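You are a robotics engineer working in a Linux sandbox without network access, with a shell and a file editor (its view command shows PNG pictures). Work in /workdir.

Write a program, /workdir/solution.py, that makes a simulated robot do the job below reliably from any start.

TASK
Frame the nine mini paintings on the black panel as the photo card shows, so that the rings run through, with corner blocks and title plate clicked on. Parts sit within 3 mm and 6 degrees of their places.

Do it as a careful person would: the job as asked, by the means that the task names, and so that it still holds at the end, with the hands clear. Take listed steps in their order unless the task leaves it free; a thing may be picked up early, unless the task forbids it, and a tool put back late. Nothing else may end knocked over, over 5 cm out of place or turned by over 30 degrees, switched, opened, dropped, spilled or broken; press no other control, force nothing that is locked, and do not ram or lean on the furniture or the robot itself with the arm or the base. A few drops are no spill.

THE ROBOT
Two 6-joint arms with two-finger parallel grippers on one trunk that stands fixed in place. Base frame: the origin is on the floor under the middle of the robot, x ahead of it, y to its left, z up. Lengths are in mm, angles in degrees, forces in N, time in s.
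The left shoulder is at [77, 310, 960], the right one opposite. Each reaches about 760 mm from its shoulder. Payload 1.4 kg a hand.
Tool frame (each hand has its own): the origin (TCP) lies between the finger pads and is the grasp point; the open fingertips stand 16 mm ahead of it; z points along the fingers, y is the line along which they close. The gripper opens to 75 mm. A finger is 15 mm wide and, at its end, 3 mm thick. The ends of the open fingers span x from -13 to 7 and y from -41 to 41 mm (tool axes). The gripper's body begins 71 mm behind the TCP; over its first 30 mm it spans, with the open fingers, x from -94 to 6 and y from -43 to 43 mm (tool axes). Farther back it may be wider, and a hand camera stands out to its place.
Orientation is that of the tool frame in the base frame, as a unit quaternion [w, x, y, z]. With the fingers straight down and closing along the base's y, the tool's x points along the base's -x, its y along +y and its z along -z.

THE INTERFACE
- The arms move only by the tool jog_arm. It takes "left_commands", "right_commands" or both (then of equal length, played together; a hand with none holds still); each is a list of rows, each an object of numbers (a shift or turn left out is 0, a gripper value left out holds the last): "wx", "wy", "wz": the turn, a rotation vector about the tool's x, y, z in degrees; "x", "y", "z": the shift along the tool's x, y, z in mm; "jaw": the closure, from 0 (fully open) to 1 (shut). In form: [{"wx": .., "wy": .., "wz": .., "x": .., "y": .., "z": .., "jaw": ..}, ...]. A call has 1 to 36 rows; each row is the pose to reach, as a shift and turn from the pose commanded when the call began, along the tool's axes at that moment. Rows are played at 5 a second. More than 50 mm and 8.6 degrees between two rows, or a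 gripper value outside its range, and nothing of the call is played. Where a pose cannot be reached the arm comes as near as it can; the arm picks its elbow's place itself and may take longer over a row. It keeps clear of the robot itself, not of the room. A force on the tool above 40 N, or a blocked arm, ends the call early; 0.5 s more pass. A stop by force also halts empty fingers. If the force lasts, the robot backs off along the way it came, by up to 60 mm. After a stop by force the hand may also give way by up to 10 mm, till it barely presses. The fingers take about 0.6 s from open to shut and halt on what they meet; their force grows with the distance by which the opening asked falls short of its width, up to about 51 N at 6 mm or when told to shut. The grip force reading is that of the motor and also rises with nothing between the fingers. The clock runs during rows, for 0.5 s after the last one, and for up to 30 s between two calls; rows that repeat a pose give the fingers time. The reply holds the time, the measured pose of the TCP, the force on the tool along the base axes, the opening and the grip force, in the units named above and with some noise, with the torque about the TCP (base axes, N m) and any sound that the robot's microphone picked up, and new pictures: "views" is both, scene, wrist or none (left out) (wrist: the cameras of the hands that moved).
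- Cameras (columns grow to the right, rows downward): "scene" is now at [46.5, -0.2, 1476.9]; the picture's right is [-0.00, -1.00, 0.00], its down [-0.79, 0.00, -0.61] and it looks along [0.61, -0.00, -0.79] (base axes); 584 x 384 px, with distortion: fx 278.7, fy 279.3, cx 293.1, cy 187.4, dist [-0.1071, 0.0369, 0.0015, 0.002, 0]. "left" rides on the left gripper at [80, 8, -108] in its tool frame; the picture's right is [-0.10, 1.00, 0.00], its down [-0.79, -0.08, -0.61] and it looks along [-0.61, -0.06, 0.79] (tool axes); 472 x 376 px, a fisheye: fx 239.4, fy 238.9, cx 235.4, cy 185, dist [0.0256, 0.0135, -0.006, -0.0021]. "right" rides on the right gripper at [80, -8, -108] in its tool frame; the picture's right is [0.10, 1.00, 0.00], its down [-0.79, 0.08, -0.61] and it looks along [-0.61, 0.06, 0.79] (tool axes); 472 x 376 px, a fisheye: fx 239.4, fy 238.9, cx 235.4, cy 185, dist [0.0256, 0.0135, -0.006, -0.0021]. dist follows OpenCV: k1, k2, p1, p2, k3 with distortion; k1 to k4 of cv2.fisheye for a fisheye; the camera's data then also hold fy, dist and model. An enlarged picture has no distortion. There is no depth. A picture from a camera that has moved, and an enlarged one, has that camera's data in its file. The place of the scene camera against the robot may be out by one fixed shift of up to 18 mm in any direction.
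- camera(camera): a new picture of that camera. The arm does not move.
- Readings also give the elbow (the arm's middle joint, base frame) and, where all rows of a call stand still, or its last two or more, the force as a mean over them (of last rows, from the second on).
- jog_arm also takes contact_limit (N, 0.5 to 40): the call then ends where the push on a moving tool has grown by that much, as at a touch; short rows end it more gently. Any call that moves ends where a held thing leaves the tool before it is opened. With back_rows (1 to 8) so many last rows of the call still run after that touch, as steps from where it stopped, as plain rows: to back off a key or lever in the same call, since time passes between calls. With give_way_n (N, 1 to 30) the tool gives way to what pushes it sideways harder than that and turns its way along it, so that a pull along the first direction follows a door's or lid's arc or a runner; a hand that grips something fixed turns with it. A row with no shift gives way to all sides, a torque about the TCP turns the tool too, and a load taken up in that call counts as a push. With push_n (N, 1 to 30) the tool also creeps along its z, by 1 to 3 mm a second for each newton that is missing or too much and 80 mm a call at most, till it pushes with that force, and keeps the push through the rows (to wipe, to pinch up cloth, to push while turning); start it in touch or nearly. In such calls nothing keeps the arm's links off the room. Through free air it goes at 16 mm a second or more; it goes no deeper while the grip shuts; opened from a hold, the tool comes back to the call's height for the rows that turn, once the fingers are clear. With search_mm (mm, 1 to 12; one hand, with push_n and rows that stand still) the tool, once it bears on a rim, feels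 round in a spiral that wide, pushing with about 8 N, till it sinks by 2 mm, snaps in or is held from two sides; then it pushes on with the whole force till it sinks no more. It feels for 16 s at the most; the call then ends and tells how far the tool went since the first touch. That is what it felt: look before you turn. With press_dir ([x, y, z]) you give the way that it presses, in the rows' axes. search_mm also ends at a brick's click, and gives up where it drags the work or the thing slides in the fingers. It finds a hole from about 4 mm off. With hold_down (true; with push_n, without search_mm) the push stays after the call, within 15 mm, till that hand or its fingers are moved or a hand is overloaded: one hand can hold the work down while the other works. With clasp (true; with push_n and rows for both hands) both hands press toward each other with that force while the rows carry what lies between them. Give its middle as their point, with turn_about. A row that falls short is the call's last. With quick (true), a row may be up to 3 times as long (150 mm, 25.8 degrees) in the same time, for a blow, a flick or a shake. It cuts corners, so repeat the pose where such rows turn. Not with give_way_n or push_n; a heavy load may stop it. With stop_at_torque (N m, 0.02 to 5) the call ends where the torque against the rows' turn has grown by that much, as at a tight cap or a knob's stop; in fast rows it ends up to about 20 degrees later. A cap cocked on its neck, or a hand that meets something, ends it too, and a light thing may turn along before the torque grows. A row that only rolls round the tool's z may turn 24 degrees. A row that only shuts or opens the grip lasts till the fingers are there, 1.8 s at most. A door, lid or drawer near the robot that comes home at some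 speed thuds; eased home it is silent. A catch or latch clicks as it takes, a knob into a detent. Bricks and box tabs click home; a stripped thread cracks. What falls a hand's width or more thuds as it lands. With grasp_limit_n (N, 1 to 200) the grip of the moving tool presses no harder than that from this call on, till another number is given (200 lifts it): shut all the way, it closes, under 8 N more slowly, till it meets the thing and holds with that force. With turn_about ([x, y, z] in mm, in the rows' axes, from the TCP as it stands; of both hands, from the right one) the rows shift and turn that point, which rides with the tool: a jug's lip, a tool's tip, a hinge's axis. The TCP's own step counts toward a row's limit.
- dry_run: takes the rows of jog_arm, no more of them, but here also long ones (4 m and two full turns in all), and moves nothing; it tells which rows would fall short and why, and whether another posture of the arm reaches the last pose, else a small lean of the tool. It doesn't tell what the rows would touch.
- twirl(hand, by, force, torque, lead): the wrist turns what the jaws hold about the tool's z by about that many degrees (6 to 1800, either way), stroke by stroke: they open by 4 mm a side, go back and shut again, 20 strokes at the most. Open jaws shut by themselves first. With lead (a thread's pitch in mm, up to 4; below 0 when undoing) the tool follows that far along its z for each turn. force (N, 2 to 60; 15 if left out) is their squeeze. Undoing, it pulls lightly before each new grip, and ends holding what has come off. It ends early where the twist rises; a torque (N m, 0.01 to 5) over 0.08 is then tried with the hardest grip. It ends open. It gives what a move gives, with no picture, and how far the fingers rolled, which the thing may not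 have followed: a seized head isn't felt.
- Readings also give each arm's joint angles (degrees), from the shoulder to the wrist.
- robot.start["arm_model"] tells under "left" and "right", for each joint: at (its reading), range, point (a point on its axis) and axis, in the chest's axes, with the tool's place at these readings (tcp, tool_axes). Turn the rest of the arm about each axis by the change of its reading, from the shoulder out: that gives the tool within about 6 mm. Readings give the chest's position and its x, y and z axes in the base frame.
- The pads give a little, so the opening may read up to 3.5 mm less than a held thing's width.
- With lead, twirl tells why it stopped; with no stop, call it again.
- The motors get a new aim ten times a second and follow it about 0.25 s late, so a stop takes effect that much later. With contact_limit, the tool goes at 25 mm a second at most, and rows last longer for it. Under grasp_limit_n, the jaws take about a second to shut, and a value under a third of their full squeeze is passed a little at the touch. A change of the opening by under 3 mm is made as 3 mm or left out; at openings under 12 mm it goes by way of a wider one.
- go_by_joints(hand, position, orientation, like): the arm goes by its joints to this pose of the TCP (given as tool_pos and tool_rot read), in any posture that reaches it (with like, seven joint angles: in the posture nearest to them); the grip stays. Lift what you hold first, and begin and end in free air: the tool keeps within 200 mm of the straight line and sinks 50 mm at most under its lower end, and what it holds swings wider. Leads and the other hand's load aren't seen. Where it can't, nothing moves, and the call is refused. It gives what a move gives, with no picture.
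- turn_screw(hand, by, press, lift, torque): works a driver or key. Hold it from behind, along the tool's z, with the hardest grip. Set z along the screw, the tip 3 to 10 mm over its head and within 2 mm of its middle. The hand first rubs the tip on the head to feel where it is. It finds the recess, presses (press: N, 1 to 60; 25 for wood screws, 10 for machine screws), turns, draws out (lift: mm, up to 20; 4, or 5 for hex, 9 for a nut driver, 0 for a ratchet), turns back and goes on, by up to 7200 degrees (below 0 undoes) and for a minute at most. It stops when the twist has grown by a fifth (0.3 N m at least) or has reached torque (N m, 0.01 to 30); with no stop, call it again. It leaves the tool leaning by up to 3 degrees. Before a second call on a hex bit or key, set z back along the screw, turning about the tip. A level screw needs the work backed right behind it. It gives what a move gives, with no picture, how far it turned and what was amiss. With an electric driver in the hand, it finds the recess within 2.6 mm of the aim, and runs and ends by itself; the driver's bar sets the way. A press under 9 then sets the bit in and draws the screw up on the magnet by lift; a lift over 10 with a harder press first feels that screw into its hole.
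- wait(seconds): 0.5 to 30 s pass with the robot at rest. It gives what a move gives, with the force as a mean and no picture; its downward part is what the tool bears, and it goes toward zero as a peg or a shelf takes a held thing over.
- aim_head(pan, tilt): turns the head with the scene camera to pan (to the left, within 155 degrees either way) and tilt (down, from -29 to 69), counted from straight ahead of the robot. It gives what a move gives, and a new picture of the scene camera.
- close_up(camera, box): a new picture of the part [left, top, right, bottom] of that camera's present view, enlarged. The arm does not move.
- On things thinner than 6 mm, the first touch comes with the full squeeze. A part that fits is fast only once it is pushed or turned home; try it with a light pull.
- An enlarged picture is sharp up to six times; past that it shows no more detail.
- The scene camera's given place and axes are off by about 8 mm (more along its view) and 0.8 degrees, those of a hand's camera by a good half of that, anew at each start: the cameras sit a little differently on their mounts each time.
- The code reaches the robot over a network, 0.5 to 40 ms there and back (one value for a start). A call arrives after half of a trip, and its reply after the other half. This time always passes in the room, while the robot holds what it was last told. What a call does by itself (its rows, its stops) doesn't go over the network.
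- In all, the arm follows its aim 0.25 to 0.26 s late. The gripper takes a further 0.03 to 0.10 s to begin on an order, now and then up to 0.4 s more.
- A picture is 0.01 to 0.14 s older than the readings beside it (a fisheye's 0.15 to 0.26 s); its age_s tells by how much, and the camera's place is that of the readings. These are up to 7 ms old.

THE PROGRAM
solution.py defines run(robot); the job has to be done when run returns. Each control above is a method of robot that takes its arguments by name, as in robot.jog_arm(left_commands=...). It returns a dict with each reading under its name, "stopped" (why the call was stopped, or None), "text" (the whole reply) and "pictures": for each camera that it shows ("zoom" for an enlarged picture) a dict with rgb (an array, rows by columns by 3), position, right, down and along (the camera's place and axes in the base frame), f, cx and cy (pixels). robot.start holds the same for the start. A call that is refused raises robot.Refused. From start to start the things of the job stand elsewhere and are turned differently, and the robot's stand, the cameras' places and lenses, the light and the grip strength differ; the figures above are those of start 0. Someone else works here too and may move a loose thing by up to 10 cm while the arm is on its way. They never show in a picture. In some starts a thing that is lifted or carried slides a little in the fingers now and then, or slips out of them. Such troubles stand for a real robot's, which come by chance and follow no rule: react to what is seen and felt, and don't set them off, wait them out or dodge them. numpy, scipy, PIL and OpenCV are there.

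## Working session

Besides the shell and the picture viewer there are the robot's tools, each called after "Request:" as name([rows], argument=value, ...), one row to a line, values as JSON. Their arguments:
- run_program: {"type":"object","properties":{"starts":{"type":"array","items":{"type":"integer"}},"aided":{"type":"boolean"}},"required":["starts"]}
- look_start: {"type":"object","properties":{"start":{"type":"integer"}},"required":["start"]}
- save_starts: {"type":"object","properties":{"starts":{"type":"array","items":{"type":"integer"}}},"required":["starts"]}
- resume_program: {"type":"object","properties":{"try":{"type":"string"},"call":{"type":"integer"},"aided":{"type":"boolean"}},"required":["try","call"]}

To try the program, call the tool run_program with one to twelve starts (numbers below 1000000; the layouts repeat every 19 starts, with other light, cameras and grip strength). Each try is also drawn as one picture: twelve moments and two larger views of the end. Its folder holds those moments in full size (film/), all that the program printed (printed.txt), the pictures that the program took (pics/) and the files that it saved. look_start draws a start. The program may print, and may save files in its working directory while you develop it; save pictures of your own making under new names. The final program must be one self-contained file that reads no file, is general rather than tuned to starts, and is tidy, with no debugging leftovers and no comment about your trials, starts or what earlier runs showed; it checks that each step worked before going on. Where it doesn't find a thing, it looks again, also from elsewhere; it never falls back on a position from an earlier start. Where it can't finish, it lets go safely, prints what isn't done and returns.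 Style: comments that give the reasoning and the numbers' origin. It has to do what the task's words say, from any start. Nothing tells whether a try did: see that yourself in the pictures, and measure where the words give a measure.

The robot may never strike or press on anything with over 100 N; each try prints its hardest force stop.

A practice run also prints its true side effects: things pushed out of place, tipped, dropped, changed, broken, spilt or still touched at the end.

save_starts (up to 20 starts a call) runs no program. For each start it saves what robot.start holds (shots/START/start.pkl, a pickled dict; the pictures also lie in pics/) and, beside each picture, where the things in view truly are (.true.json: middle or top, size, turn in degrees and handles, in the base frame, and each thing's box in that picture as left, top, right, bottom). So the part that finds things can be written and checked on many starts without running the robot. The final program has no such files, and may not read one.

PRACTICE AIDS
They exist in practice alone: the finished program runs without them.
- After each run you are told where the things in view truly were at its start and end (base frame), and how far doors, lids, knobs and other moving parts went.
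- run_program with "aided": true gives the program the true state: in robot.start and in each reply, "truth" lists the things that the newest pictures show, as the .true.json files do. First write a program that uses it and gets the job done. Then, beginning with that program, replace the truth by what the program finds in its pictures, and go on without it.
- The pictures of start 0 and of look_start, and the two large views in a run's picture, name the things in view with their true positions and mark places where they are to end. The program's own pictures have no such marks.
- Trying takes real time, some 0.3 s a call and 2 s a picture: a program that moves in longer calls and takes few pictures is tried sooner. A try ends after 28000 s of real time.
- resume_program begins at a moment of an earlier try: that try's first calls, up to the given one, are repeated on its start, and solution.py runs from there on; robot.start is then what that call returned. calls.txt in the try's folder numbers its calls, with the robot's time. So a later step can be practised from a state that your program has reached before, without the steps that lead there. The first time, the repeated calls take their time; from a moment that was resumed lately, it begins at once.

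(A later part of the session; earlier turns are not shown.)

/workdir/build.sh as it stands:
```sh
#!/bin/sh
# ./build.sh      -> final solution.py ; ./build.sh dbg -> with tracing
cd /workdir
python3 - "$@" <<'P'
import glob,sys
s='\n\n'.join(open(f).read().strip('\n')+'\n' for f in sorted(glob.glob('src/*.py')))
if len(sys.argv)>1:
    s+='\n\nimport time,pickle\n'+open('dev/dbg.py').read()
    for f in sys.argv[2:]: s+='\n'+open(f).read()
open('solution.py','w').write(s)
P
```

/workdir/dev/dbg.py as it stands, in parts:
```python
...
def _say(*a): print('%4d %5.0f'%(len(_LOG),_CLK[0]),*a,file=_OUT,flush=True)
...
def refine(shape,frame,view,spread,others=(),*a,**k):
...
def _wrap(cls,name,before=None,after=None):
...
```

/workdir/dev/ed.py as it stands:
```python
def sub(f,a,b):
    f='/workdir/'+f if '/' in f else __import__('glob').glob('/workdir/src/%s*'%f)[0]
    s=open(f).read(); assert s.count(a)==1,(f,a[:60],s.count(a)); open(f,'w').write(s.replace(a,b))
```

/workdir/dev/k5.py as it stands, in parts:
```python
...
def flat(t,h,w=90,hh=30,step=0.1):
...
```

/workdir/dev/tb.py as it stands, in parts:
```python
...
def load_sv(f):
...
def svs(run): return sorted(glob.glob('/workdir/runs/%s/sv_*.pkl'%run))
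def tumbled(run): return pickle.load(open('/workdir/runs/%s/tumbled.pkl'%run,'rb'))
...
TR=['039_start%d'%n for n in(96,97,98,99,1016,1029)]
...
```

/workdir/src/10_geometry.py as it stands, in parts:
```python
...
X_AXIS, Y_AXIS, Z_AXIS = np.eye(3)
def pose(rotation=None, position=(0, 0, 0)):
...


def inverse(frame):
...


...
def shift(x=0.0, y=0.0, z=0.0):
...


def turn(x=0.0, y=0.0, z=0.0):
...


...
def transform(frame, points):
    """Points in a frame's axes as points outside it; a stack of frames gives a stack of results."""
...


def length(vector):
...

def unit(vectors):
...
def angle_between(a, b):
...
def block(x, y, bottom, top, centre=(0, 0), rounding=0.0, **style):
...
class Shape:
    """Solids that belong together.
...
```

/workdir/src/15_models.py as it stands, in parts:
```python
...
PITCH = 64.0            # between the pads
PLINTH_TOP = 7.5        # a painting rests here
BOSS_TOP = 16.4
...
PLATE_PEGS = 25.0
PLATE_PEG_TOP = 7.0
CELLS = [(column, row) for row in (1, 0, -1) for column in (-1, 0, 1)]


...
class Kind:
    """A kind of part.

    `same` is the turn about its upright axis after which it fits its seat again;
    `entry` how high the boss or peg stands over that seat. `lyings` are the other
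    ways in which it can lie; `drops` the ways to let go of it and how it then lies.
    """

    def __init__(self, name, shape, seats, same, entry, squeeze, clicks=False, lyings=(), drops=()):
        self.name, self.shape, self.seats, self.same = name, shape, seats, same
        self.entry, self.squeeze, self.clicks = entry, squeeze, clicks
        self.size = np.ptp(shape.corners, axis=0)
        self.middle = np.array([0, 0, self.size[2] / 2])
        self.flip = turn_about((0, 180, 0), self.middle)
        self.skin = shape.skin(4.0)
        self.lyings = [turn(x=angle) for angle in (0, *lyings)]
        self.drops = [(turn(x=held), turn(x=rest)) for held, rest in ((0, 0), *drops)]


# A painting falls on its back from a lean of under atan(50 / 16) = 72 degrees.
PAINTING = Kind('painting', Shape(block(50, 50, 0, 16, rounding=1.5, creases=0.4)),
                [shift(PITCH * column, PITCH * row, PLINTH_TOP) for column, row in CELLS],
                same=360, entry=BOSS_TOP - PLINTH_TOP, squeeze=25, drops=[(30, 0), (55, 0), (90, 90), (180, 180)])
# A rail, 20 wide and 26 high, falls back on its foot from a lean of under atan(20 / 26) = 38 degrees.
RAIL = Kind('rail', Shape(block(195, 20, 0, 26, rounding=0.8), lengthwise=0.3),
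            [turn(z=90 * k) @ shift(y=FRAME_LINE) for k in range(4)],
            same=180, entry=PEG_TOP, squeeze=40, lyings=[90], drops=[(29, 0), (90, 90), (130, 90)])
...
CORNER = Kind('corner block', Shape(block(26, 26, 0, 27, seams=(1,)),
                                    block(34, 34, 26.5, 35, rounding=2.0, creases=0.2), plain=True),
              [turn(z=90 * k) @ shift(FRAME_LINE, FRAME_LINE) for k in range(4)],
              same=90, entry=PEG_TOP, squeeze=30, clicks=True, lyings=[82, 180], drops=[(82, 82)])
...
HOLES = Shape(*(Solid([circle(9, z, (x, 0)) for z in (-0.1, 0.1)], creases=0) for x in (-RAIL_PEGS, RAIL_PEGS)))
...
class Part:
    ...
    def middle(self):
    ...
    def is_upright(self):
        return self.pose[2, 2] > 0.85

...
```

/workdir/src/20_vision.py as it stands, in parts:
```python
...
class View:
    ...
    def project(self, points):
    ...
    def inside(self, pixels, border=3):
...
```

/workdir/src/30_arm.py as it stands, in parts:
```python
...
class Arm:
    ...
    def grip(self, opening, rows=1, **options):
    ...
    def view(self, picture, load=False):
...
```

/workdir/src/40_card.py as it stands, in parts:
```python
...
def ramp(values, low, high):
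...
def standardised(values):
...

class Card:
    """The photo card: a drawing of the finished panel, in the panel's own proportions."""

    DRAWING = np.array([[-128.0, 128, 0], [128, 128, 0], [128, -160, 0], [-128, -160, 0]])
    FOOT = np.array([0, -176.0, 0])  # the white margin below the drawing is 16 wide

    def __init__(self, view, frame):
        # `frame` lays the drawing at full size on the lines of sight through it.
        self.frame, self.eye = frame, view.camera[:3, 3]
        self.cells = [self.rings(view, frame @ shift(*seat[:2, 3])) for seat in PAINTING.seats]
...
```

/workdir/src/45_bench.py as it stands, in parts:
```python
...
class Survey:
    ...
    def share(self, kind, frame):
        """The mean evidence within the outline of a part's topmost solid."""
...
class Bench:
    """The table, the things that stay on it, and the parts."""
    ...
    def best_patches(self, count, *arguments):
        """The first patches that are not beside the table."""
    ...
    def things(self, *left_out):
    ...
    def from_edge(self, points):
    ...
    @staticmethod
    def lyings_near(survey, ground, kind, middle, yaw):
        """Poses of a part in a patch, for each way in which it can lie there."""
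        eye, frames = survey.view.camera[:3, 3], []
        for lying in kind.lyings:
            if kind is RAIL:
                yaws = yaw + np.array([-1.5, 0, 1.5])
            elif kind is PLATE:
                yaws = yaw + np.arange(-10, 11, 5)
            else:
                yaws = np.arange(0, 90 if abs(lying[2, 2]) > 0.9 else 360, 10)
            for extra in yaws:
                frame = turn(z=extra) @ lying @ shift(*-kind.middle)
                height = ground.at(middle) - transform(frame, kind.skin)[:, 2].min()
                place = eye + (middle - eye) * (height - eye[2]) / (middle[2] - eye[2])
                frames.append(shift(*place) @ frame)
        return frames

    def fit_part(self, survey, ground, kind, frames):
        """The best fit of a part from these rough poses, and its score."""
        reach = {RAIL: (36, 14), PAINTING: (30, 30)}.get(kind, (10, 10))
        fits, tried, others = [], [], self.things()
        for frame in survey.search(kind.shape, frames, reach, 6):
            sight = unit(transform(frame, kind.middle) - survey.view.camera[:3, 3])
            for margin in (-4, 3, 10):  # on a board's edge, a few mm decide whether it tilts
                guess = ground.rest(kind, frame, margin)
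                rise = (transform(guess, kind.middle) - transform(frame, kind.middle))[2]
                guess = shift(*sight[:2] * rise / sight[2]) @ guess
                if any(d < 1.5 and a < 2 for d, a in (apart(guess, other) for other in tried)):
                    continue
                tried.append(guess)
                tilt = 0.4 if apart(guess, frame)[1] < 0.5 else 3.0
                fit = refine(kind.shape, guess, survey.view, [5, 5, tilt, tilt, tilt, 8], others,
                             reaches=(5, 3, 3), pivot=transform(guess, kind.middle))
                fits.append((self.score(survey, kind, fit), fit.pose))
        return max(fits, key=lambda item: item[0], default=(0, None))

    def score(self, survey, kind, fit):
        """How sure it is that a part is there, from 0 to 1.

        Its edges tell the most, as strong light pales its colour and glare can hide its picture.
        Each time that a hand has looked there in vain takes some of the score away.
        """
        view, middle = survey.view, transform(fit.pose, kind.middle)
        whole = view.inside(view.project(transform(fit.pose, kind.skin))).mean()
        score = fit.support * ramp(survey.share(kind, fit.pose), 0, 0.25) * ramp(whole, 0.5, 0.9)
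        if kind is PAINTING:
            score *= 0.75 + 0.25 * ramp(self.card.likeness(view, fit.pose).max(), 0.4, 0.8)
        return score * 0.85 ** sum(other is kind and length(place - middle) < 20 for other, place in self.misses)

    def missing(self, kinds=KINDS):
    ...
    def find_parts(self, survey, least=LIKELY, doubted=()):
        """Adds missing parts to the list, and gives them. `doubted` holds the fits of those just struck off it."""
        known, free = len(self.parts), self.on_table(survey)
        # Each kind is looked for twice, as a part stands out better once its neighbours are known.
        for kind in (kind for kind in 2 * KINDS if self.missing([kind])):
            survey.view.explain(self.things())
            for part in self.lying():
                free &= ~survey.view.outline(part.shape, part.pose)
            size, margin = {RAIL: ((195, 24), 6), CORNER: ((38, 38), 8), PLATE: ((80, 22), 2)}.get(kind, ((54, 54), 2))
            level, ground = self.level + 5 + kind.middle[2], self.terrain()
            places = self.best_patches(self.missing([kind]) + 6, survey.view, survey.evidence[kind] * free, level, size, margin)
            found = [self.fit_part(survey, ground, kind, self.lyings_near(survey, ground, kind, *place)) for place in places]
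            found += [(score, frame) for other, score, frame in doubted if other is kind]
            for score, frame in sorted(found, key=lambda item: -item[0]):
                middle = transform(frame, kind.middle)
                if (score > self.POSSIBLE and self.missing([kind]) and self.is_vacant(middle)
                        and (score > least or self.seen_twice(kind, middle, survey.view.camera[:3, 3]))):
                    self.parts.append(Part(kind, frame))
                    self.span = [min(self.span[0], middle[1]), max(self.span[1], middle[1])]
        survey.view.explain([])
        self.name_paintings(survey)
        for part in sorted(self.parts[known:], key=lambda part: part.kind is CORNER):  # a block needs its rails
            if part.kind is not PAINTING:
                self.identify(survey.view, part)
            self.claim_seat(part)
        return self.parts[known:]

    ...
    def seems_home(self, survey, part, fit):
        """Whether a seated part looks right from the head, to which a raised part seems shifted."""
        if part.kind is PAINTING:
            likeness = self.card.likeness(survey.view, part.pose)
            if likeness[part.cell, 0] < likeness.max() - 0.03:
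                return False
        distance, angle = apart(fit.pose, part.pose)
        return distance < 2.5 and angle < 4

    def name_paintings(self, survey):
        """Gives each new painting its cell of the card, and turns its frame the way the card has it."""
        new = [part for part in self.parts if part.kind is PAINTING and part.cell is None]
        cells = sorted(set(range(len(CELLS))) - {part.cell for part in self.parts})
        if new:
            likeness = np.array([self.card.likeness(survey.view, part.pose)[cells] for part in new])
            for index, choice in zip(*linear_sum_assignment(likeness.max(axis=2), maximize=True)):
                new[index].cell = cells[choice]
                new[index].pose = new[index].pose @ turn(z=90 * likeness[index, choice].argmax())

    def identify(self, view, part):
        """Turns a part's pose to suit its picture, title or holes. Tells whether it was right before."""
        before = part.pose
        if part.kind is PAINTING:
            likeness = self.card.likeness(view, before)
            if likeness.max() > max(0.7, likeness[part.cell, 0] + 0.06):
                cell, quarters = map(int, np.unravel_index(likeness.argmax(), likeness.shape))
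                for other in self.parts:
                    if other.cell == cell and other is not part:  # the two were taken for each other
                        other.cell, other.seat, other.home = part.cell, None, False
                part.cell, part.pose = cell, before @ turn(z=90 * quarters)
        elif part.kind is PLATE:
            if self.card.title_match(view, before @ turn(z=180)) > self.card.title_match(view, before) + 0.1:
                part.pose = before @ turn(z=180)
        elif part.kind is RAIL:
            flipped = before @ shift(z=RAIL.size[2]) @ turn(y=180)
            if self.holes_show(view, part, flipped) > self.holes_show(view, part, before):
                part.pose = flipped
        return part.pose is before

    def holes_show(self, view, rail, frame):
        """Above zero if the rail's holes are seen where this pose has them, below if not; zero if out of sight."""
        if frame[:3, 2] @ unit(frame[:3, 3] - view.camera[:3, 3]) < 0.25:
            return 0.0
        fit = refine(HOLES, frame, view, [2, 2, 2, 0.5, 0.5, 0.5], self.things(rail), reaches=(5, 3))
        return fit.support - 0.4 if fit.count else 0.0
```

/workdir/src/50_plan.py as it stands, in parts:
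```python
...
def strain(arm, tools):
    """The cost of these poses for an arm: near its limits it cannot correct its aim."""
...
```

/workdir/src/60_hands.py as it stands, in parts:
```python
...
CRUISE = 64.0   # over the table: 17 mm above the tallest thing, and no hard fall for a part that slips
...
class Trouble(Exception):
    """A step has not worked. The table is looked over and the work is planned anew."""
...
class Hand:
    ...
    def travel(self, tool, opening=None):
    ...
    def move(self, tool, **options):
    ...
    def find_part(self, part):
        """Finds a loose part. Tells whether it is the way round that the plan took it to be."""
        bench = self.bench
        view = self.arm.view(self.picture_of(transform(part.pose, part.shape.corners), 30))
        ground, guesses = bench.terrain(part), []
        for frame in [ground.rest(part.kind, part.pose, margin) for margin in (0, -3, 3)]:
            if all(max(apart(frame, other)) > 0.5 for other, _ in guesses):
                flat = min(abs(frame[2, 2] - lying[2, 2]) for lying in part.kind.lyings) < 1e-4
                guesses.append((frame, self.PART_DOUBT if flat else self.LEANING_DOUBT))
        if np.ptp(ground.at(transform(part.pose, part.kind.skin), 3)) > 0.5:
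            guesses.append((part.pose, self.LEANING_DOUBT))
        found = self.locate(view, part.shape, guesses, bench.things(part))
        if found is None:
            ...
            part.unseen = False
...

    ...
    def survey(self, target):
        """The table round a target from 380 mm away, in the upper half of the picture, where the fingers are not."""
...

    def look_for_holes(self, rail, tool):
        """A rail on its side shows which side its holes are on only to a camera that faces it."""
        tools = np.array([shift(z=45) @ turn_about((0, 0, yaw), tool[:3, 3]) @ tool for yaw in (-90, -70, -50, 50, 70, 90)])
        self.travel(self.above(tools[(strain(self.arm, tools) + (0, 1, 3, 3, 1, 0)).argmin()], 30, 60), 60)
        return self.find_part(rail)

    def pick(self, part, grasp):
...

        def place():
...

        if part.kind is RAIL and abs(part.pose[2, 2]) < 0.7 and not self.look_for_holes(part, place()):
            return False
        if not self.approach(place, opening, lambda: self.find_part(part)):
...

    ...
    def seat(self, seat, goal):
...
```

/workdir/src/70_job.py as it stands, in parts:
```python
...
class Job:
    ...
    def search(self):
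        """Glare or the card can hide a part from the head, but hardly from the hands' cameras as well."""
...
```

View /workdir/view/a.jpg

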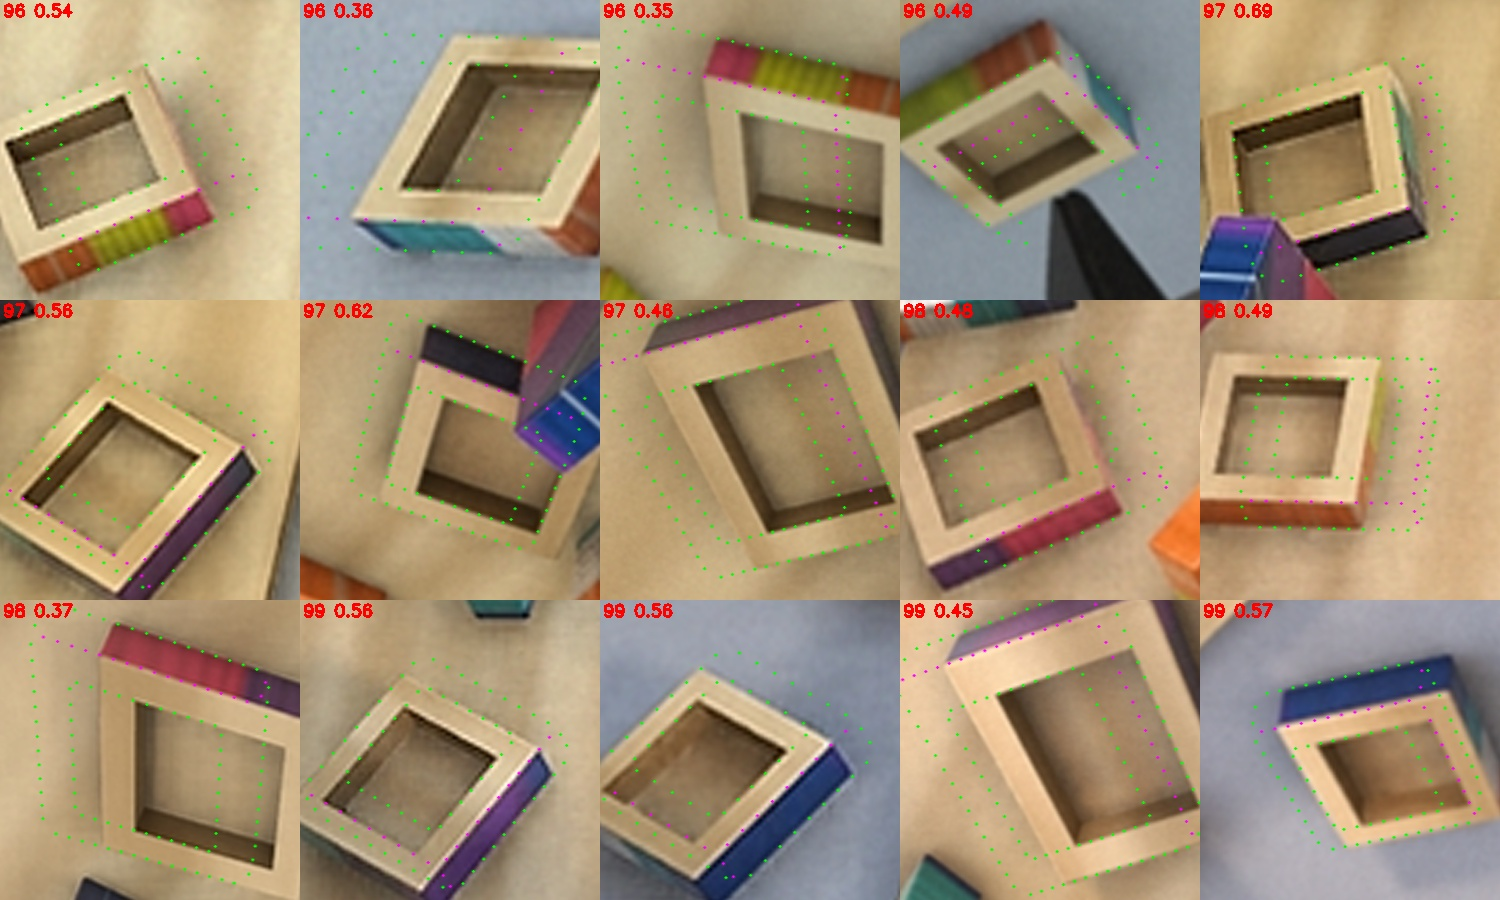

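```bash
cd /workdir/dev && python3 - <<'E'
from ed import sub
sub('15',"""PLATE_PEG_TOP = 7.0
""","""PLATE_PEG_TOP = 7.0
POCKET, POCKET_DEPTH = 33.6, 11.0   # in the back of a painting
""")
sub('15',"""    `entry` how high the boss or peg stands over that seat. `lyings` are the other
    ways in which it can lie; `drops` the ways to let go of it and how it then lies.
    \"\"\"

    def __init__(self, name, shape, seats, same, entry, squeeze, clicks=False, lyings=(), drops=()):""",
"""    `entry` how high the boss or peg stands over that seat. `lyings` are the other
    ways in which it can lie, `tumbles` those that it only takes in a fall; `drops`
    are the ways to let go of it and how it then lies. All are turns about its x.
    \"\"\"

    def __init__(self, name, shape, seats, same, entry, squeeze, clicks=False, lyings=(), tumbles=(), drops=()):""")
sub('15',"""        self.drops = [(turn""","""        self.tumbles = [turn(x=angle) for angle in tumbles]
        self.drops = [(turn""")
sub('15',"""PAINTING = Kind('painting', Shape(block(50, 50, 0, 16, rounding=1.5, creases=0.4)),
                [shift(PITCH * column, PITCH * row, PLINTH_TOP) for column, row in CELLS],
                same=360, entry=BOSS_TOP - PLINTH_TOP, squeeze=25, drops=[(30, 0), (55, 0), (90, 90), (180, 180)])""",
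"""PAINTING = Kind('painting',
                Shape(block(POCKET, POCKET, 0, 0.1, creases=0), block(50, 50, 0, 16, rounding=1.5, creases=0.4)),
                [shift(PITCH * column, PITCH * row, PLINTH_TOP) for column, row in CELLS],
                same=360, entry=BOSS_TOP - PLINTH_TOP, squeeze=25,
                tumbles=[55, 90, 180], drops=[(30, 0), (55, 0), (90, 90), (180, 180)])""")
sub('15',"self.pose[2, 2] > 0.85","self.pose[2, 2] > 0.8")
sub('40',"""class Card:
""","""def pocket_likeness(view, frame):
    \"\"\"How like a picture is to a painting's back, with the far walls of its pocket in shade.

    It is over 0.4 for a back, and under 0.2 for a face.
    \"\"\"
    eye, ticks = transform(inverse(frame), view.camera[:3, 3]), np.arange(-21, 22, 2.0)
    points = np.dstack(np.meshgrid(ticks, -ticks))
    floor = points + (eye[:2] - points) * POCKET_DEPTH / min(eye[2], -1)
    on_rim, on_wall = (np.abs(some).max(axis=2) > POCKET / 2 for some in (points, floor))
    expected = cv2.GaussianBlur(np.where(on_rim, 1, np.where(on_wall, 0, 0.5)), (0, 0), 0.6)
    return standardised(expected) @ standardised(np.log(view.flat(frame, 44, 44, 2).mean(axis=2) + 10))


class Card:
""")
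sub('45',"""    def lyings_near(survey, ground, kind, middle, yaw):
        \"\"\"Poses of a part in a patch, for each way in which it can lie there.\"\"\"
        eye, frames = survey.view.camera[:3, 3], []
        for lying in kind.lyings:""","""    def lyings_near(survey, ground, kind, lyings, middle, yaw):
        \"\"\"Poses of a part in a patch, for each of these ways of lying.\"\"\"
        eye, frames = survey.view.camera[:3, 3], []
        for lying in lyings:""")
sub('45',"""    def fit_part(self, survey, ground, kind, frames):
        \"\"\"The best fit of a part from these rough poses, and its score.\"\"\"
        reach = {RAIL: (36, 14), PAINTING: (30, 30)}.get(kind, (10, 10))
        fits, tried, others = [], [], self.things()
        for frame in survey.search(kind.shape, frames, reach, 6):""","""    def fit_part(self, survey, ground, kind, lyings, patch):
        \"\"\"The best fit of a part in a patch: its score and its pose.\"\"\"
        reach = {RAIL: (36, 14), PAINTING: (30, 30)}.get(kind, (10, 10))
        fits, tried, others = [], [], self.things()
        for frame in survey.search(kind.shape, self.lyings_near(survey, ground, kind, lyings, *patch), reach, 6):""")
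sub('45',"""        score = fit.support * ramp(survey.share(kind, fit.pose), 0, 0.25) * ramp(whole, 0.5, 0.9)
        if kind is PAINTING:
            score *= 0.75 + 0.25 * ramp(self.card.likeness(view, fit.pose).max(), 0.4, 0.8)
        return score * 0.85 ** sum(other is kind and length(place - middle) < 20 for other, place in self.misses)""",
"""        looks = ramp(survey.share(kind, fit.pose), 0, 0.25)
        if kind is PAINTING and shows_underside(view, fit.pose):
            looks = ramp(pocket_likeness(view, fit.pose), 0.1, 0.65)
        elif kind is PAINTING:
            looks *= 0.75 + 0.25 * ramp(self.card.likeness(view, fit.pose).max(), 0.4, 0.8)
        misses = sum(other is kind and length(place - middle) < 20 for other, place in self.misses)
        return fit.support * looks * ramp(whole, 0.5, 0.9) * 0.85 ** misses""")
sub('45',"""            places = self.best_patches(self.missing([kind]) + 6, survey.view, survey.evidence[kind] * free, level, size, margin)
            found = [self.fit_part(survey, ground, kind, self.lyings_near(survey, ground, kind, *place)) for place in places]
            found += [(score, frame) for other, score, frame in doubted if other is kind]
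""","""            evidence = survey.evidence[kind] * free
            found = [(score, frame) for other, score, frame in doubted if other is kind]
            for patch in self.best_patches(self.missing([kind]) + 6, survey.view, evidence, level, size, margin):
                found.append(self.fit_part(survey, ground, kind, kind.lyings, patch))
                if known and found[-1][0] < self.SURE:
                    found += [self.fit_part(survey, ground, kind, [lying], patch) for lying in kind.tumbles]
""")
sub('45',"""            if part.kind is not PAINTING:
                self.identify""","""            if part.kind is not PAINTING or not part.is_upright():
                self.identify""")
sub('45',"""                new[index].pose = new[index].pose @ turn(z=90 * likeness[index, choice].argmax())
""","""                if new[index].is_upright():  # the grasps for any other need its y to point upward
                    new[index].pose = new[index].pose @ turn(z=90 * likeness[index, choice].argmax())
""")
sub('45',"""        if part.kind is PAINTING:
            likeness = self.card.likeness(view, before)""","""        if part.kind is PAINTING and part.is_upright():
            likeness = self.card.likeness(view, before)""")
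sub('45',"""        elif part.kind is RAIL:
            flipped = before @ shift(z=RAIL.size[2]) @ turn(y=180)
            if self.holes_show(view, part, flipped) > self.holes_show(view, part, before):
                part.pose = flipped
""","""        elif part.kind is not CORNER:
            if self.holes_show(view, part, before @ part.kind.flip) > self.holes_show(view, part, before):
                part.pose = before @ part.kind.flip
""")
sub('45',"""    def holes_show(self, view, rail, frame):
        \"\"\"Above zero if the rail's holes are seen where this pose has them, below if not; zero if out of sight.\"\"\"
        if frame[:3, 2] @ unit(frame[:3, 3] - view.camera[:3, 3]) < 0.25:
            return 0.0
        fit = refine(HOLES, frame, view, [2, 2, 2, 0.5, 0.5, 0.5], self.things(rail), reaches=(5, 3))""",
"""    def holes_show(self, view, part, frame):
        \"\"\"Above zero if a part's holes or pocket are seen where this pose has them, below if not; else zero.\"\"\"
        if not shows_underside(view, frame):
            return 0.0
        if part.kind is PAINTING:
            return pocket_likeness(view, frame) - 0.25
        fit = refine(HOLES, frame, view, [2, 2, 2, 0.5, 0.5, 0.5], self.things(part), reaches=(5, 3))""")
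sub('40',"""def pocket_likeness(""","""def shows_underside(view, frame):
    \"\"\"Whether a part at this pose has its underside at least 15 degrees from edge-on to the camera.\"\"\"
    return frame[:3, 2] @ unit(frame[:3, 3] - view.camera[:3, 3]) > 0.25


def pocket_likeness(""")
sub('60',"for lying in part.kind.lyings) < 1e-4","for lying in part.kind.lyings + part.kind.tumbles) < 1e-4")
sub('60',"""    def look_for_holes(self, rail, tool):
        \"\"\"A rail on its side shows which side its holes are on only to a camera that faces it.\"\"\"""","""    def look_for_holes(self, part, tool):
        \"\"\"A part on its side shows which side its holes are on only to a camera that faces it.\"\"\"""")
sub('60',"return self.find_part(rail)","return self.find_part(part)")
sub('60',"""        if part.kind is RAIL and abs(part.pose[2, 2]) < 0.7 and not self.look_for_holes(part, place()):
            return False""","""        between_faces = part.kind is not CORNER and abs(grasp.frame[2, 1]) > 0.9
        if between_faces and not self.look_for_holes(part, place()):
            return False""")
E
cat > tb4.py <<'E'
from tb import *
import multiprocessing as mp
_fp=Bench.fit_part
def job(a):
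    run,f=a; cv2.setNumThreads(1)
    sv,b=load_sv(f); T=tumbled(run) if os.path.exists('/workdir/runs/%s/tumbled.pkl'%run) else []; v=sv.view; rec=[]
    def fp(s,sv,g,k,l,p):
        r=_fp(s,sv,g,k,l,p); rec.append((k,l,r)); return r
    Bench.fit_part=fp
    t=time.time(); new=b.find_parts(sv); t=time.time()-t; out='%s %s t%.0f:'%(run[4:],f[-8:-4],t); ims=[]
    mids=[transform(P,PAINTING.middle) for P in T]
    for P,m in zip(T,mids):
        if not v.inside(v.project(transform(P,PAINTING.skin))).all(): continue
        c=[(r[0],r[1]) for k,l,r in rec if k is PAINTING and r[1] is not None and length(transform(r[1],PAINTING.middle)-m)<28]
        got=[p for p in new if length(p.middle()-m)<28]
        s,F=max(c,key=lambda x:x[0],default=(0,None))
        if got: F=got[0].pose
        out+='  [%2.0f %.2f%s %s]'%(P[2,2],s,'*' if got else ' ','' if F is None else '%3.0f'%angle_between(F[:3,2],P[:3,2]))
    fal=[(r[0],r[1][2,2]) for k,l,r in rec if k is PAINTING and r[1] is not None and all(length(transform(r[1],PAINTING.middle)-m)>28 for m in mids)]
    out+='  false %.2f z%.1f'%max(fal,default=(0,0))
    return out
if __name__=='__main__':
    J=[(run,f) for run in TR for f in svs(run)[1:]]
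    with mp.Pool(os.cpu_count()) as p:
        for o in p.imap(job,J): print(o,flush=True)
E
nproc; time python3 tb4.py
```

```text
2
start96 0148 t15:  [ 0 0.96*   0]  [-1 0.91*   0]  [ 0 0.93*   1]  [-1 0.95*   0]  false 0.31 z0.6
start96 0153 t12:  [ 0 0.87*   1]  [-1 0.80*   0]  [ 0 0.89*   0]  [-1 0.90*   0]  false 0.27 z0.6
start96 0158 t8:  [ 0 0.66*   0]  false 0.27 z-0.0
start96 0163 t2:  false 0.00 z1.0
start96 0168 t3:  [-1 0.85*   0]  false 0.08 z0.6
start96 0174 t11:  false 0.40 z0.0
start96 0179 t0:  false 0.00 z0.0
start96 0184 t5:  false 0.03 z1.0
start96 0189 t13:  false 0.16 z0.4
start97 0165 t17:  [ 0 0.93*   5]  [-1 0.10    0]  [ 0 0.95*   2]  [-1 0.14  180]  false 0.43 z0.6
start97 0170 t7:  [ 0 0.87*   5]  [-1 0.71*   0]  [ 0 0.88*   2]  [-1 0.00  ]  false 0.32 z0.6
start97 0175 t10:  [-1 0.72*   0]  false 0.24 z1.0
start97 0180 t4:  false 0.05 z0.0
start97 0185 t5:  [-1 0.68*   0]  [-1 0.00  ]  false 0.28 z0.6
start97 0191 t4:  false 0.09 z0.0
start97 0196 t0:  false 0.00 z0.0
start97 0201 t5:  false 0.07 z-0.6
start97 0206 t4:  false 0.09 z0.7
start98 0162 t34:  [ 0 0.82*   0]  [-1 0.00  ]  [ 0 0.93*   0]  [-1 0.00  ]  [ 0 0.89*   0]  false 0.35 z1.0
start98 0167 t13:  [-1 0.83*   0]  [ 0 0.81*   1]  [ 0 0.81*   1]  false 0.27 z1.0
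start98 0172 t33:  [ 0 0.90*   0]  false 0.29 z0.9
start98 0177 t25:  [ 0 0.83*   1]  [-1 0.82*   0]  false 0.27 z0.5
start98 0182 t12:  [-1 0.00  ]  [ 0 0.61    1]  [-1 0.05    0]  [ 0 0.59  179]  false 0.29 z0.9
start98 0188 t0:  false 0.00 z0.0
start98 0193 t0:  false 0.00 z0.0
start98 0198 t0:  false 0.00 z0.0
start98 0203 t2:  [ 0 0.78*   0]  false 0.00 z0.0
start99 0162 t36:  [ 0 0.92*   0]  [-1 0.00  ]  [ 0 0.92*   0]  [-1 0.93*   0]  [ 0 0.00  ]  false 0.44 z0.6
start99 0167 t21:  [ 0 0.65*   0]  [-1 0.00  ]  [-1 0.88*   0]  false 0.55 z0.8
start99 0172 t27:  false 0.50 z1.0
start99 0177 t38:  false 0.20 z0.8
start99 0182 t30:  [ 0 0.64* 179]  [-1 0.00  ]  false 0.26 z1.0
start99 0188 t21:  [ 0 0.40    1]  false 0.26 z0.0
start99 0193 t5:  false 0.02 z-0.6
start99 0198 t34:  false 0.19 z0.6
start99 0203 t8:  [ 0 0.53  180]  false 0.21 z0.6
start1016 0095 t35:  [ 0 0.00  ]  [-1 0.00  ]  false 0.37 z1.0
start1016 0100 t26:  [ 0 0.87*   0]  false 0.43 z0.6
start1016 0105 t25:  false 0.22 z1.0
start1016 0110 t29:  false 0.42 z0.9
start1016 0115 t28:  [ 0 0.82*   0]  [-1 0.00  ]  false 0.29 z0.0
start1016 0121 t17:  false 0.40 z0.0
start1016 0126 t26:  false 0.15 z-0.0
start1016 0131 t34:  false 0.32 z1.0
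start1016 0136 t35:  false 0.33 z-0.0
start1029 0164 t40:  [ 0 0.00  ]  [-1 0.00  ]  [ 0 0.96*   0]  [-1 0.17    0]  [ 0 0.84*   0]  false 0.92 z1.0
start1029 0169 t28:  [ 0 0.64*   0]  false 0.31 z1.0
start1029 0174 t4:  [-1 0.86*   0]  false 0.36 z0.6
start1029 0179 t6:  [-1 0.00  ]  [-1 0.00  ]  false 0.03 z0.6
start1029 0184 t5:  [-1 0.87*   0]  [ 0 0.67*   0]  [-1 0.00  ]  [ 0 0.91*   0]  false 0.34 z1.0
start1029 0190 t11:  [ 0 0.68*   0]  false 0.03 z1.0
start1029 0195 t23:  false 0.17 z1.0
start1029 0200 t16:  false 0.08 z-0.9
start1029 0205 t4:  false 0.06 z-0.5
real	7m13.455s
user	14m3.232s
sys	0m3.513s
```

```bash
cd /workdir/dev && python3 - <<'E'
from ed import sub
sub('45',"""            evidence = survey.evidence[kind] * free
            found = [(score, frame) for other, score, frame in doubted if other is kind]
            for patch in self.best_patches(self.missing([kind]) + 6, survey.view, evidence, level, size, margin):
                found.append(self.fit_part(survey, ground, kind, kind.lyings, patch))
                if known and found[-1][0] < self.SURE:
                    found += [self.fit_part(survey, ground, kind, [lying], patch) for lying in kind.tumbles]
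""","""            wanted, evidence = self.missing([kind]), survey.evidence[kind] * free
            places = list(self.best_patches(wanted + 6, survey.view, evidence, level, size, margin))
            found = [self.fit_part(survey, ground, kind, kind.lyings, place) for place in places]
            found += [(score, frame) for other, score, frame in doubted if other is kind]
            if known and sum(score > self.SURE for score, _ in found) < wanted:
                found += [self.fit_part(survey, ground, kind, [way], place) for way in kind.tumbles for place in places]
""")
E
cat > x_drop.py <<'E'
_rng=np.random.default_rng(int(time.time()*1000)%100000)
_seat0=Hand.seat; _DR=[]
def _seat(s,seat,goal):
    arm,b=s.arm,s.bench; p=arm.load
    rails=[q for q in b.parts if q.kind is RAIL and q.seat is not None]
    if p.kind is PAINTING and len(_DR)<6 and _DR.count(p.cell)<2 and rails:
        for _ in range(40):
            q=rails[_rng.integers(len(rails))]; off=_rng.uniform(11,26)
            at=transform(b.panel@RAIL.seats[q.seat],(_rng.uniform(-70,70),off,0)); at[2]=b.level+CRUISE+2
            tool=shift(*at)@turn(z=_rng.uniform(-40,40))@pose((b.panel@goal)[:3,:3])@inverse(arm.hold)
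            if b.from_edge(at)>110 and strain(arm,tool[None])[0]<4:
                _DR.append(p.cell); _say('DROP',p,'off %.0f'%off,at); s.travel(tool); arm.grip(75,3); arm.move(shift(z=40)@arm.tool(),step=15); arm.grip(0,3)
                raise Trouble('test drop')
    return _seat0(s,seat,goal)
Hand.seat=_seat
_wrap(Bench,'find_parts',None,lambda s,c,r,*a,**k:[_say('   FOUND',p,p.middle(),'tilt %.0f'%angle_between(p.pose[:3,2],Z_AXIS)) for p in r or [] if len(r)<6])
E
cd .. && ./build.sh dbg dev/x_drop.py && python3 dev/replay2.py 025_start54 2>&1 | tail -3
```

```text
025_start54 diverged 129 257
```

Request:
run_program(starts=[100,101,102,103])

```text
start 100: the program ran to its end; ended at 2290 s after 1391 calls; force stops 0; side effects: none; picture: runs/040_start100/film.png
truly, at the start (base frame, mm): backing panel middle [516.0, 15.0, 754.0], turned -89.0 degrees; mini painting middle [351.0, 238.0, 757.0], turned -89.0 degrees; mini painting middle [362.0, 381.0, 757.0], turned 122.0 degrees; mini painting middle [297.0, 130.0, 748.0], turned -55.0 degrees; mini painting middle [594.0, 501.0, 748.0], turned 25.0 degrees; mini painting middle [377.0, 508.0, 748.0], turned -102.0 degrees; mini painting middle [568.0, 302.0, 757.0], turned 12.0 degrees; mini painting middle [275.0, 330.0, 753.0], turned 178.0 degrees; mini painting middle [315.0, -59.0, 748.0], turned -120.0 degrees; mini painting middle [443.0, 300.0, 757.0], turned 92.0 degrees; frame rail middle [346.0, -166.0, 762.0], turned 7.0 degrees; frame rail middle [480.0, -228.0, 762.0], turned 2.0 degrees; frame rail middle [481.0, -278.0, 762.0], turned 2.0 degrees; frame rail middle [483.0, -328.0, 762.0], turned 2.0 degrees; corner block middle [398.0, -395.0, 766.0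], turned 74.0 degrees; corner block middle [672.0, -470.0, 757.0], turned -143.0 degrees
truly, at the end (base frame, mm): backing panel middle [399.0, 18.0, 754.0], turned -89.0 degrees; mini painting middle [404.0, 171.0, 757.0], turned 91.0 degrees; mini painting middle [480.0, 19.0, 768.0], turned -89.0 degrees; mini painting middle [481.0, -45.0, 768.0], turned -89.0 degrees; mini painting middle [414.0, 81.0, 768.0], turned -89.0 degrees; mini painting middle [415.0, 18.0, 768.0], turned -89.0 degrees; mini painting middle [417.0, -46.0, 768.0], turned -89.0 degrees; mini painting middle [350.0, 81.0, 768.0], turned -89.0 degrees; mini painting middle [351.0, 16.0, 768.0], turned -89.0 degrees; mini painting middle [353.0, -47.0, 768.0], turned -89.0 degrees; frame rail middle [413.0, 129.0, 765.0], turned 1.0 degrees; frame rail middle [304.0, 15.0, 765.0], turned 91.0 degrees; frame rail middle [526.0, 20.0, 765.0], turned 91.0 degrees; frame rail middle [418.0, -93.0, 765.0], turned 1.0 degrees; corner block middle [307.0, -96.0, 770.0], turned -178.0 degrees; corner block middle [524.0, 131.0, 770.0], turned 4.0 degrees
Looking again: the painting 1 is not where it was
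Looking again: test drop
Looking again: test drop
Looking again: test drop
Looking again: stopped in row 13 (left hand): the arm was blocked (arm near the robot's body); the commanded pose is now the measured one
Looking again: the hand does not get to its place
Looking again: the hand does not get to its place
Looking again: the hand does not get to its place
Looking again: the hand does not get to its place
Looking again: the painting 6 is not where it was
Looking again: the painting 2 is not where it was
Looking again: the hand does not get to its place
Looking again: test drop
Looking again: test drop
Looking again: test drop
Looking again: the panel is not where it was
Looking again: the hand does not get to its place
Looking again: the painting 1 is not where it was
Looking again: the painting 4 is not where it was
Looking again: the painting 1 is not where it was
Looking again: the fingers came down on something
Not done: 1 x painting not in place; the panel is not back in its place

start 101: the program ran to its end; ended at 13776 s after 9851 calls; force stops 0; side effects: none; picture: runs/040_start101/film.png
truly, at the start (base frame, mm): backing panel middle [518.0, -110.0, 754.0], turned -90.0 degrees; mini painting middle [505.0, 85.0, 757.0], turned -100.0 degrees; mini painting middle [586.0, 378.0, 748.0], turned -3.0 degrees; mini painting middle [594.0, 123.0, 753.0], turned -133.0 degrees; mini painting middle [606.0, 285.0, 754.0], turned 141.0 degrees; mini painting middle [422.0, 354.0, 755.0], turned 150.0 degrees; mini painting middle [397.0, 124.0, 757.0], turned 122.0 degrees; mini painting middle [314.0, -5.0, 748.0], turned 33.0 degrees; mini painting middle [280.0, 374.0, 753.0], turned 171.0 degrees; mini painting middle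 [395.0, 234.0, 757.0], turned 145.0 degrees; frame rail middle [294.0, -192.0, 758.0], turned 87.0 degrees; frame rail middle [463.0, -352.0, 762.0], turned -2.0 degrees; frame rail middle [461.0, -402.0, 762.0], turned -2.0 degrees; frame rail middle [459.0, -452.0, 762.0], turned -2.0 degrees; corner block middle [277.0, -405.0, 766.0], turned 73.0 degrees; corner block middle [492.0, -649.0, 757.0], turned 10.0 degrees
truly, at the end (base frame, mm): backing panel middle [398.0, -111.0, 754.0], turned -90.0 degrees; mini painting middle [401.0, 126.0, 757.0], turned -30.0 degrees; mini painting middle [425.0, -258.0, 768.0], turned 90.0 degrees; mini painting middle [477.0, -175.0, 768.0], turned -90.0 degrees; mini painting middle [414.0, -48.0, 768.0], turned -90.0 degrees; mini painting middle [413.0, -111.0, 768.0], turned -90.0 degrees; mini painting middle [413.0, -175.0, 768.0], turned -90.0 degrees; mini painting middle [350.0, -47.0, 768.0], turned -90.0 degrees; mini painting middle [280.0, 375.0, 753.0], turned 171.0 degrees; mini painting middle [405.0, -270.0, 755.0], turned 100.0 degrees; frame rail middle [414.0, 0.0, 765.0], turned 0.0 degrees; frame rail middle [525.0, -112.0, 765.0], turned 90.0 degrees; frame rail middle [413.0, -222.0, 765.0], turned 0.0 degrees; frame rail middle [303.0, -111.0, 765.0], turned 90.0 degrees; corner block middle [302.0, -222.0, 770.0], turned 180.0 degrees; corner block middle [524.0, -223.0, 770.0], turned 89.0 degrees
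onto its seat
Looking again: the painting 1 does not go onto its seat
Looking again: the painting 1 does not go onto its seat
Looking again: the painting 1 does not go onto its seat
Looking again: the painting 1 does not go onto its seat
Looking again: the painting 1 does not go onto its seat
Looking again: the painting 1 does not go onto its seat
Looking again: the painting 1 does not go onto its seat
Looking again: the painting 1 does not go onto its seat
Looking again: the painting 1 does not go onto its seat
Looking again: the painting 1 does not go onto its seat
Looking again: the painting 1 does not go onto its seat
Looking again: the painting 1 does not go onto its seat
Looking again: the painting 1 does not go onto its seat
Looking again: the painting 1 does not go onto its seat
Looking again: the painting 1 does not go onto its seat
Looking again: the painting 1 does not go onto its seat
Looking again: the painting 1 does not go onto its seat
Looking again: the painting 1 does not go onto its seat
Looking again: the painting 1 does not go onto its seat
Looking again: the painting 1 cannot be brought over its seat
Looking again: the painting 1 does not go onto its seat
Looking again: the painting 1 does not go onto its seat
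Looking again: the painting 1 does not go onto its seat
Looking again: the painting 1 does not go onto its seat
Looking again: the painting 1 does not go onto its seat
Looking again: the painting 1 does not go onto its seat
Looking again: the painting 1 does not go onto its seat
Looking again: the painting 1 does not go onto its seat
Looking again: the painting 1 does not go onto its seat
Looking again: the painting 1 does not go onto its seat
Looking again: the painting 1 does not go onto its seat
Looking again: the painting 1 does not go onto its seat
Looking again: the painting 1 does not go onto its seat
Looking again: the painting 1 does not go onto its seat
Looking again: the painting 1 does not go onto its seat
Looking again: the painting 1 does not go onto its seat
Looking again: the painting 1 does not go onto its seat
Looking again: the painting 1 does not go onto its seat
Looking again: the painting 1 does not go onto its seat
Looking again: the painting 1 does not go onto its seat
Looking again: the painting 1 does not go onto its seat
Looking again: the painting 1 does not go onto its seat
Looking again: the painting 1 does not go onto its seat
Not done: 4 x painting not in place; the panel is not back in its place

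start 102: the program ran to its end; ended at 2548 s after 1736 calls; force stops 1, the hardest at 42 N; side effects: none; picture: runs/040_start102/film.png
truly, at the start (base frame, mm): backing panel middle [562.0, 73.0, 754.0], turned -91.0 degrees; mini painting middle [633.0, 499.0, 754.0], turned -37.0 degrees; mini painting middle [608.0, 380.0, 757.0], turned 12.0 degrees; mini painting middle [544.0, 559.0, 748.0], turned 160.0 degrees; mini painting middle [364.0, 366.0, 757.0], turned -171.0 degrees; mini painting middle [358.0, 172.0, 748.0], turned -13.0 degrees; mini painting middle [376.0, 443.0, 757.0], turned 4.0 degrees; mini painting middle [458.0, 434.0, 757.0], turned 66.0 degrees; mini painting middle [463.0, 264.0, 757.0], turned 0.0 degrees; mini painting middle [493.0, 350.0, 757.0], turned 92.0 degrees; frame rail middle [480.0, -489.0, 753.0], turned 178.0 degrees; frame rail middle [533.0, -210.0, 762.0], turned 0.0 degrees; frame rail middle [441.0, -255.0, 762.0], turned 7.0 degrees; frame rail middle [533.0, -310.0, 762.0], turned 0.0 degrees; corner block middle [351.0, 14.0, 757.0], turned -98.0 degrees; corner block middle [386.0, -161.0, 766.0], turned -20.0 degrees
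truly, at the end (base frame, mm): backing panel middle [425.0, 72.0, 754.0], turned -90.0 degrees; mini painting middle [506.0, 135.0, 768.0], turned -90.0 degrees; mini painting middle [506.0, 71.0, 768.0], turned -91.0 degrees; mini painting middle [506.0, 8.0, 768.0], turned -90.0 degrees; mini painting middle [385.0, 232.0, 757.0], turned -178.0 degrees; mini painting middle [441.0, 71.0, 768.0], turned -90.0 degrees; mini painting middle [442.0, 8.0, 768.0], turned -90.0 degrees; mini painting middle [378.0, 135.0, 768.0], turned -90.0 degrees; mini painting middle [377.0, 72.0, 768.0], turned -90.0 degrees; mini painting middle [377.0, 8.0, 768.0], turned -90.0 degrees; frame rail middle [331.0, 72.0, 765.0], turned -90.0 degrees; frame rail middle [441.0, -39.0, 765.0], turned 0.0 degrees; frame rail middle [442.0, 182.0, 765.0], turned 0.0 degrees; frame rail middle [552.0, 71.0, 765.0], turned -90.0 degrees; corner block middle [331.0, 183.0, 770.0], turned -90.0 degrees; corner block middle [330.0, -39.0, 770.0], turned -1.0 degrees
nting 6 was to go
Looking again: something lies where the painting 6 was to go
Looking again: something lies where the painting 6 was to go
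Looking again: something lies where the painting 6 was to go
Looking again: something lies where the painting 6 was to go
Looking again: something lies where the painting 6 was to go
Looking again: something lies where the painting 6 was to go
Looking again: something lies where the painting 6 was to go
Looking again: something lies where the painting 6 was to go
Looking again: something lies where the painting 6 was to go
Looking again: something lies where the painting 6 was to go
Looking again: something lies where the painting 6 was to go
Looking again: something lies where the painting 6 was to go
Looking again: something lies where the painting 6 was to go
Looking again: something lies where the painting 6 was to go
Looking again: something lies where the painting 6 was to go
Looking again: something lies where the painting 6 was to go
Looking again: something lies where the painting 6 was to go
Looking again: something lies where the painting 6 was to go
Looking again: stopped in row 8 (left hand): the held thing left the tool; the commanded pose is now the measured one
Looking again: the panel is not where it was
Looking again: something lies where the painting 5 was to go
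Looking again: something lies where the painting 5 was to go
Looking again: the panel is not where it was
Looking again: stopped in row 3 (left hand): the held thing left the tool; the commanded pose is now the measured one
Looking again: the panel is not where it was
Looking again: the panel is not where it was
Looking again: the panel is not where it was
Looking again: the panel is not where it was
Looking again: the painting 6 is not where it was
Looking again: the fingers came down on something
Looking again: the panel is not where it was
Looking again: something lies where the painting 5 was to go
Looking again: the painting 6 is not where it was
Looking again: the panel is not where it was
Looking again: something lies where the painting 1 was to go
Looking again: something lies where the painting 1 was to go
Looking again: something lies where the painting 1 was to go
Looking again: the painting 6 is not where it was
Looking again: the painting 6 is not where it was
Looking again: the painting 7 is not where it was
Looking again: the painting 4 is not where it was
Not done: 1 x painting not in place; the panel is not back in its place

start 103: the program ran to its end; ended at 1337 s after 1038 calls; force stops 0; side effects: none; picture: runs/040_start103/film.png
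truly, at the start (base frame, mm): backing panel middle [564.0, 85.0, 754.0], turned -180.0 degrees; mini painting middle [594.0, 495.0, 757.0], turned -64.0 degrees; mini painting middle [355.0, 201.0, 748.0], turned 72.0 degrees; mini painting middle [564.0, 409.0, 757.0], turned 8.0 degrees; mini painting middle [661.0, 280.0, 753.0], turned 2.0 degrees; mini painting middle [602.0, 602.0, 748.0], turned -110.0 degrees; mini painting middle [421.0, 330.0, 757.0], turned 73.0 degrees; mini painting middle [369.0, 593.0, 748.0], turned -102.0 degrees; mini painting middle [403.0, 400.0, 757.0], turned 178.0 degrees; mini painting middle [496.0, 342.0, 757.0], turned -89.0 degrees; frame rail middle [520.0, -106.0, 762.0], turned -2.0 degrees; frame rail middle [575.0, -154.0, 762.0], turned 178.0 degrees; frame rail middle [517.0, -206.0, 762.0], turned -2.0 degrees; frame rail middle [515.0, -256.0, 762.0], turned -2.0 degrees; corner block middle [352.0, -412.0, 757.0], turned -55.0 degrees; corner block middle [591.0, -427.0, 757.0], turned 178.0 degrees
truly, at the end (base frame, mm): backing panel middle [554.0, 82.0, 754.0], turned -180.0 degrees; mini painting middle [618.0, 2.0, 768.0], turned -180.0 degrees; mini painting middle [554.0, 2.0, 768.0], turned -180.0 degrees; mini painting middle [490.0, 2.0, 768.0], turned -180.0 degrees; mini painting middle [618.0, 67.0, 768.0], turned -180.0 degrees; mini painting middle [554.0, 67.0, 768.0], turned -180.0 degrees; mini painting middle [490.0, 66.0, 768.0], turned -180.0 degrees; mini painting middle [617.0, 130.0, 768.0], turned -180.0 degrees; mini painting middle [553.0, 131.0, 768.0], turned -180.0 degrees; mini painting middle [489.0, 130.0, 768.0], turned -180.0 degrees; frame rail middle [554.0, 177.0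, 765.0], turned 0.0 degrees; frame rail middle [665.0, 66.0, 765.0], turned 90.0 degrees; frame rail middle [554.0, -44.0, 765.0], turned 0.0 degrees; frame rail middle [443.0, 66.0, 765.0], turned 90.0 degrees; corner block middle [665.0, -44.0, 770.0], turned 180.0 degrees; corner block middle [443.0, 177.0, 770.0], turned -178.0 degrees
Looking again: the corner block is not where it was
Looking again: stopped in row 5 (left hand): the held thing left the tool; the commanded pose is now the measured one
Looking again: test drop
Looking again: test drop
Looking again: test drop
Looking again: test drop
Looking again: test drop
Looking again: stopped in row 4 (left hand): the held thing left the tool; the commanded pose is now the measured one
Looking again: stopped in row 5 (right hand): the held thing left the tool; the commanded pose is now the measured one
Looking again: stopped in row 3 (left hand): the held thing left the tool; the commanded pose is now the measured one
Done: all parts are in place.
```

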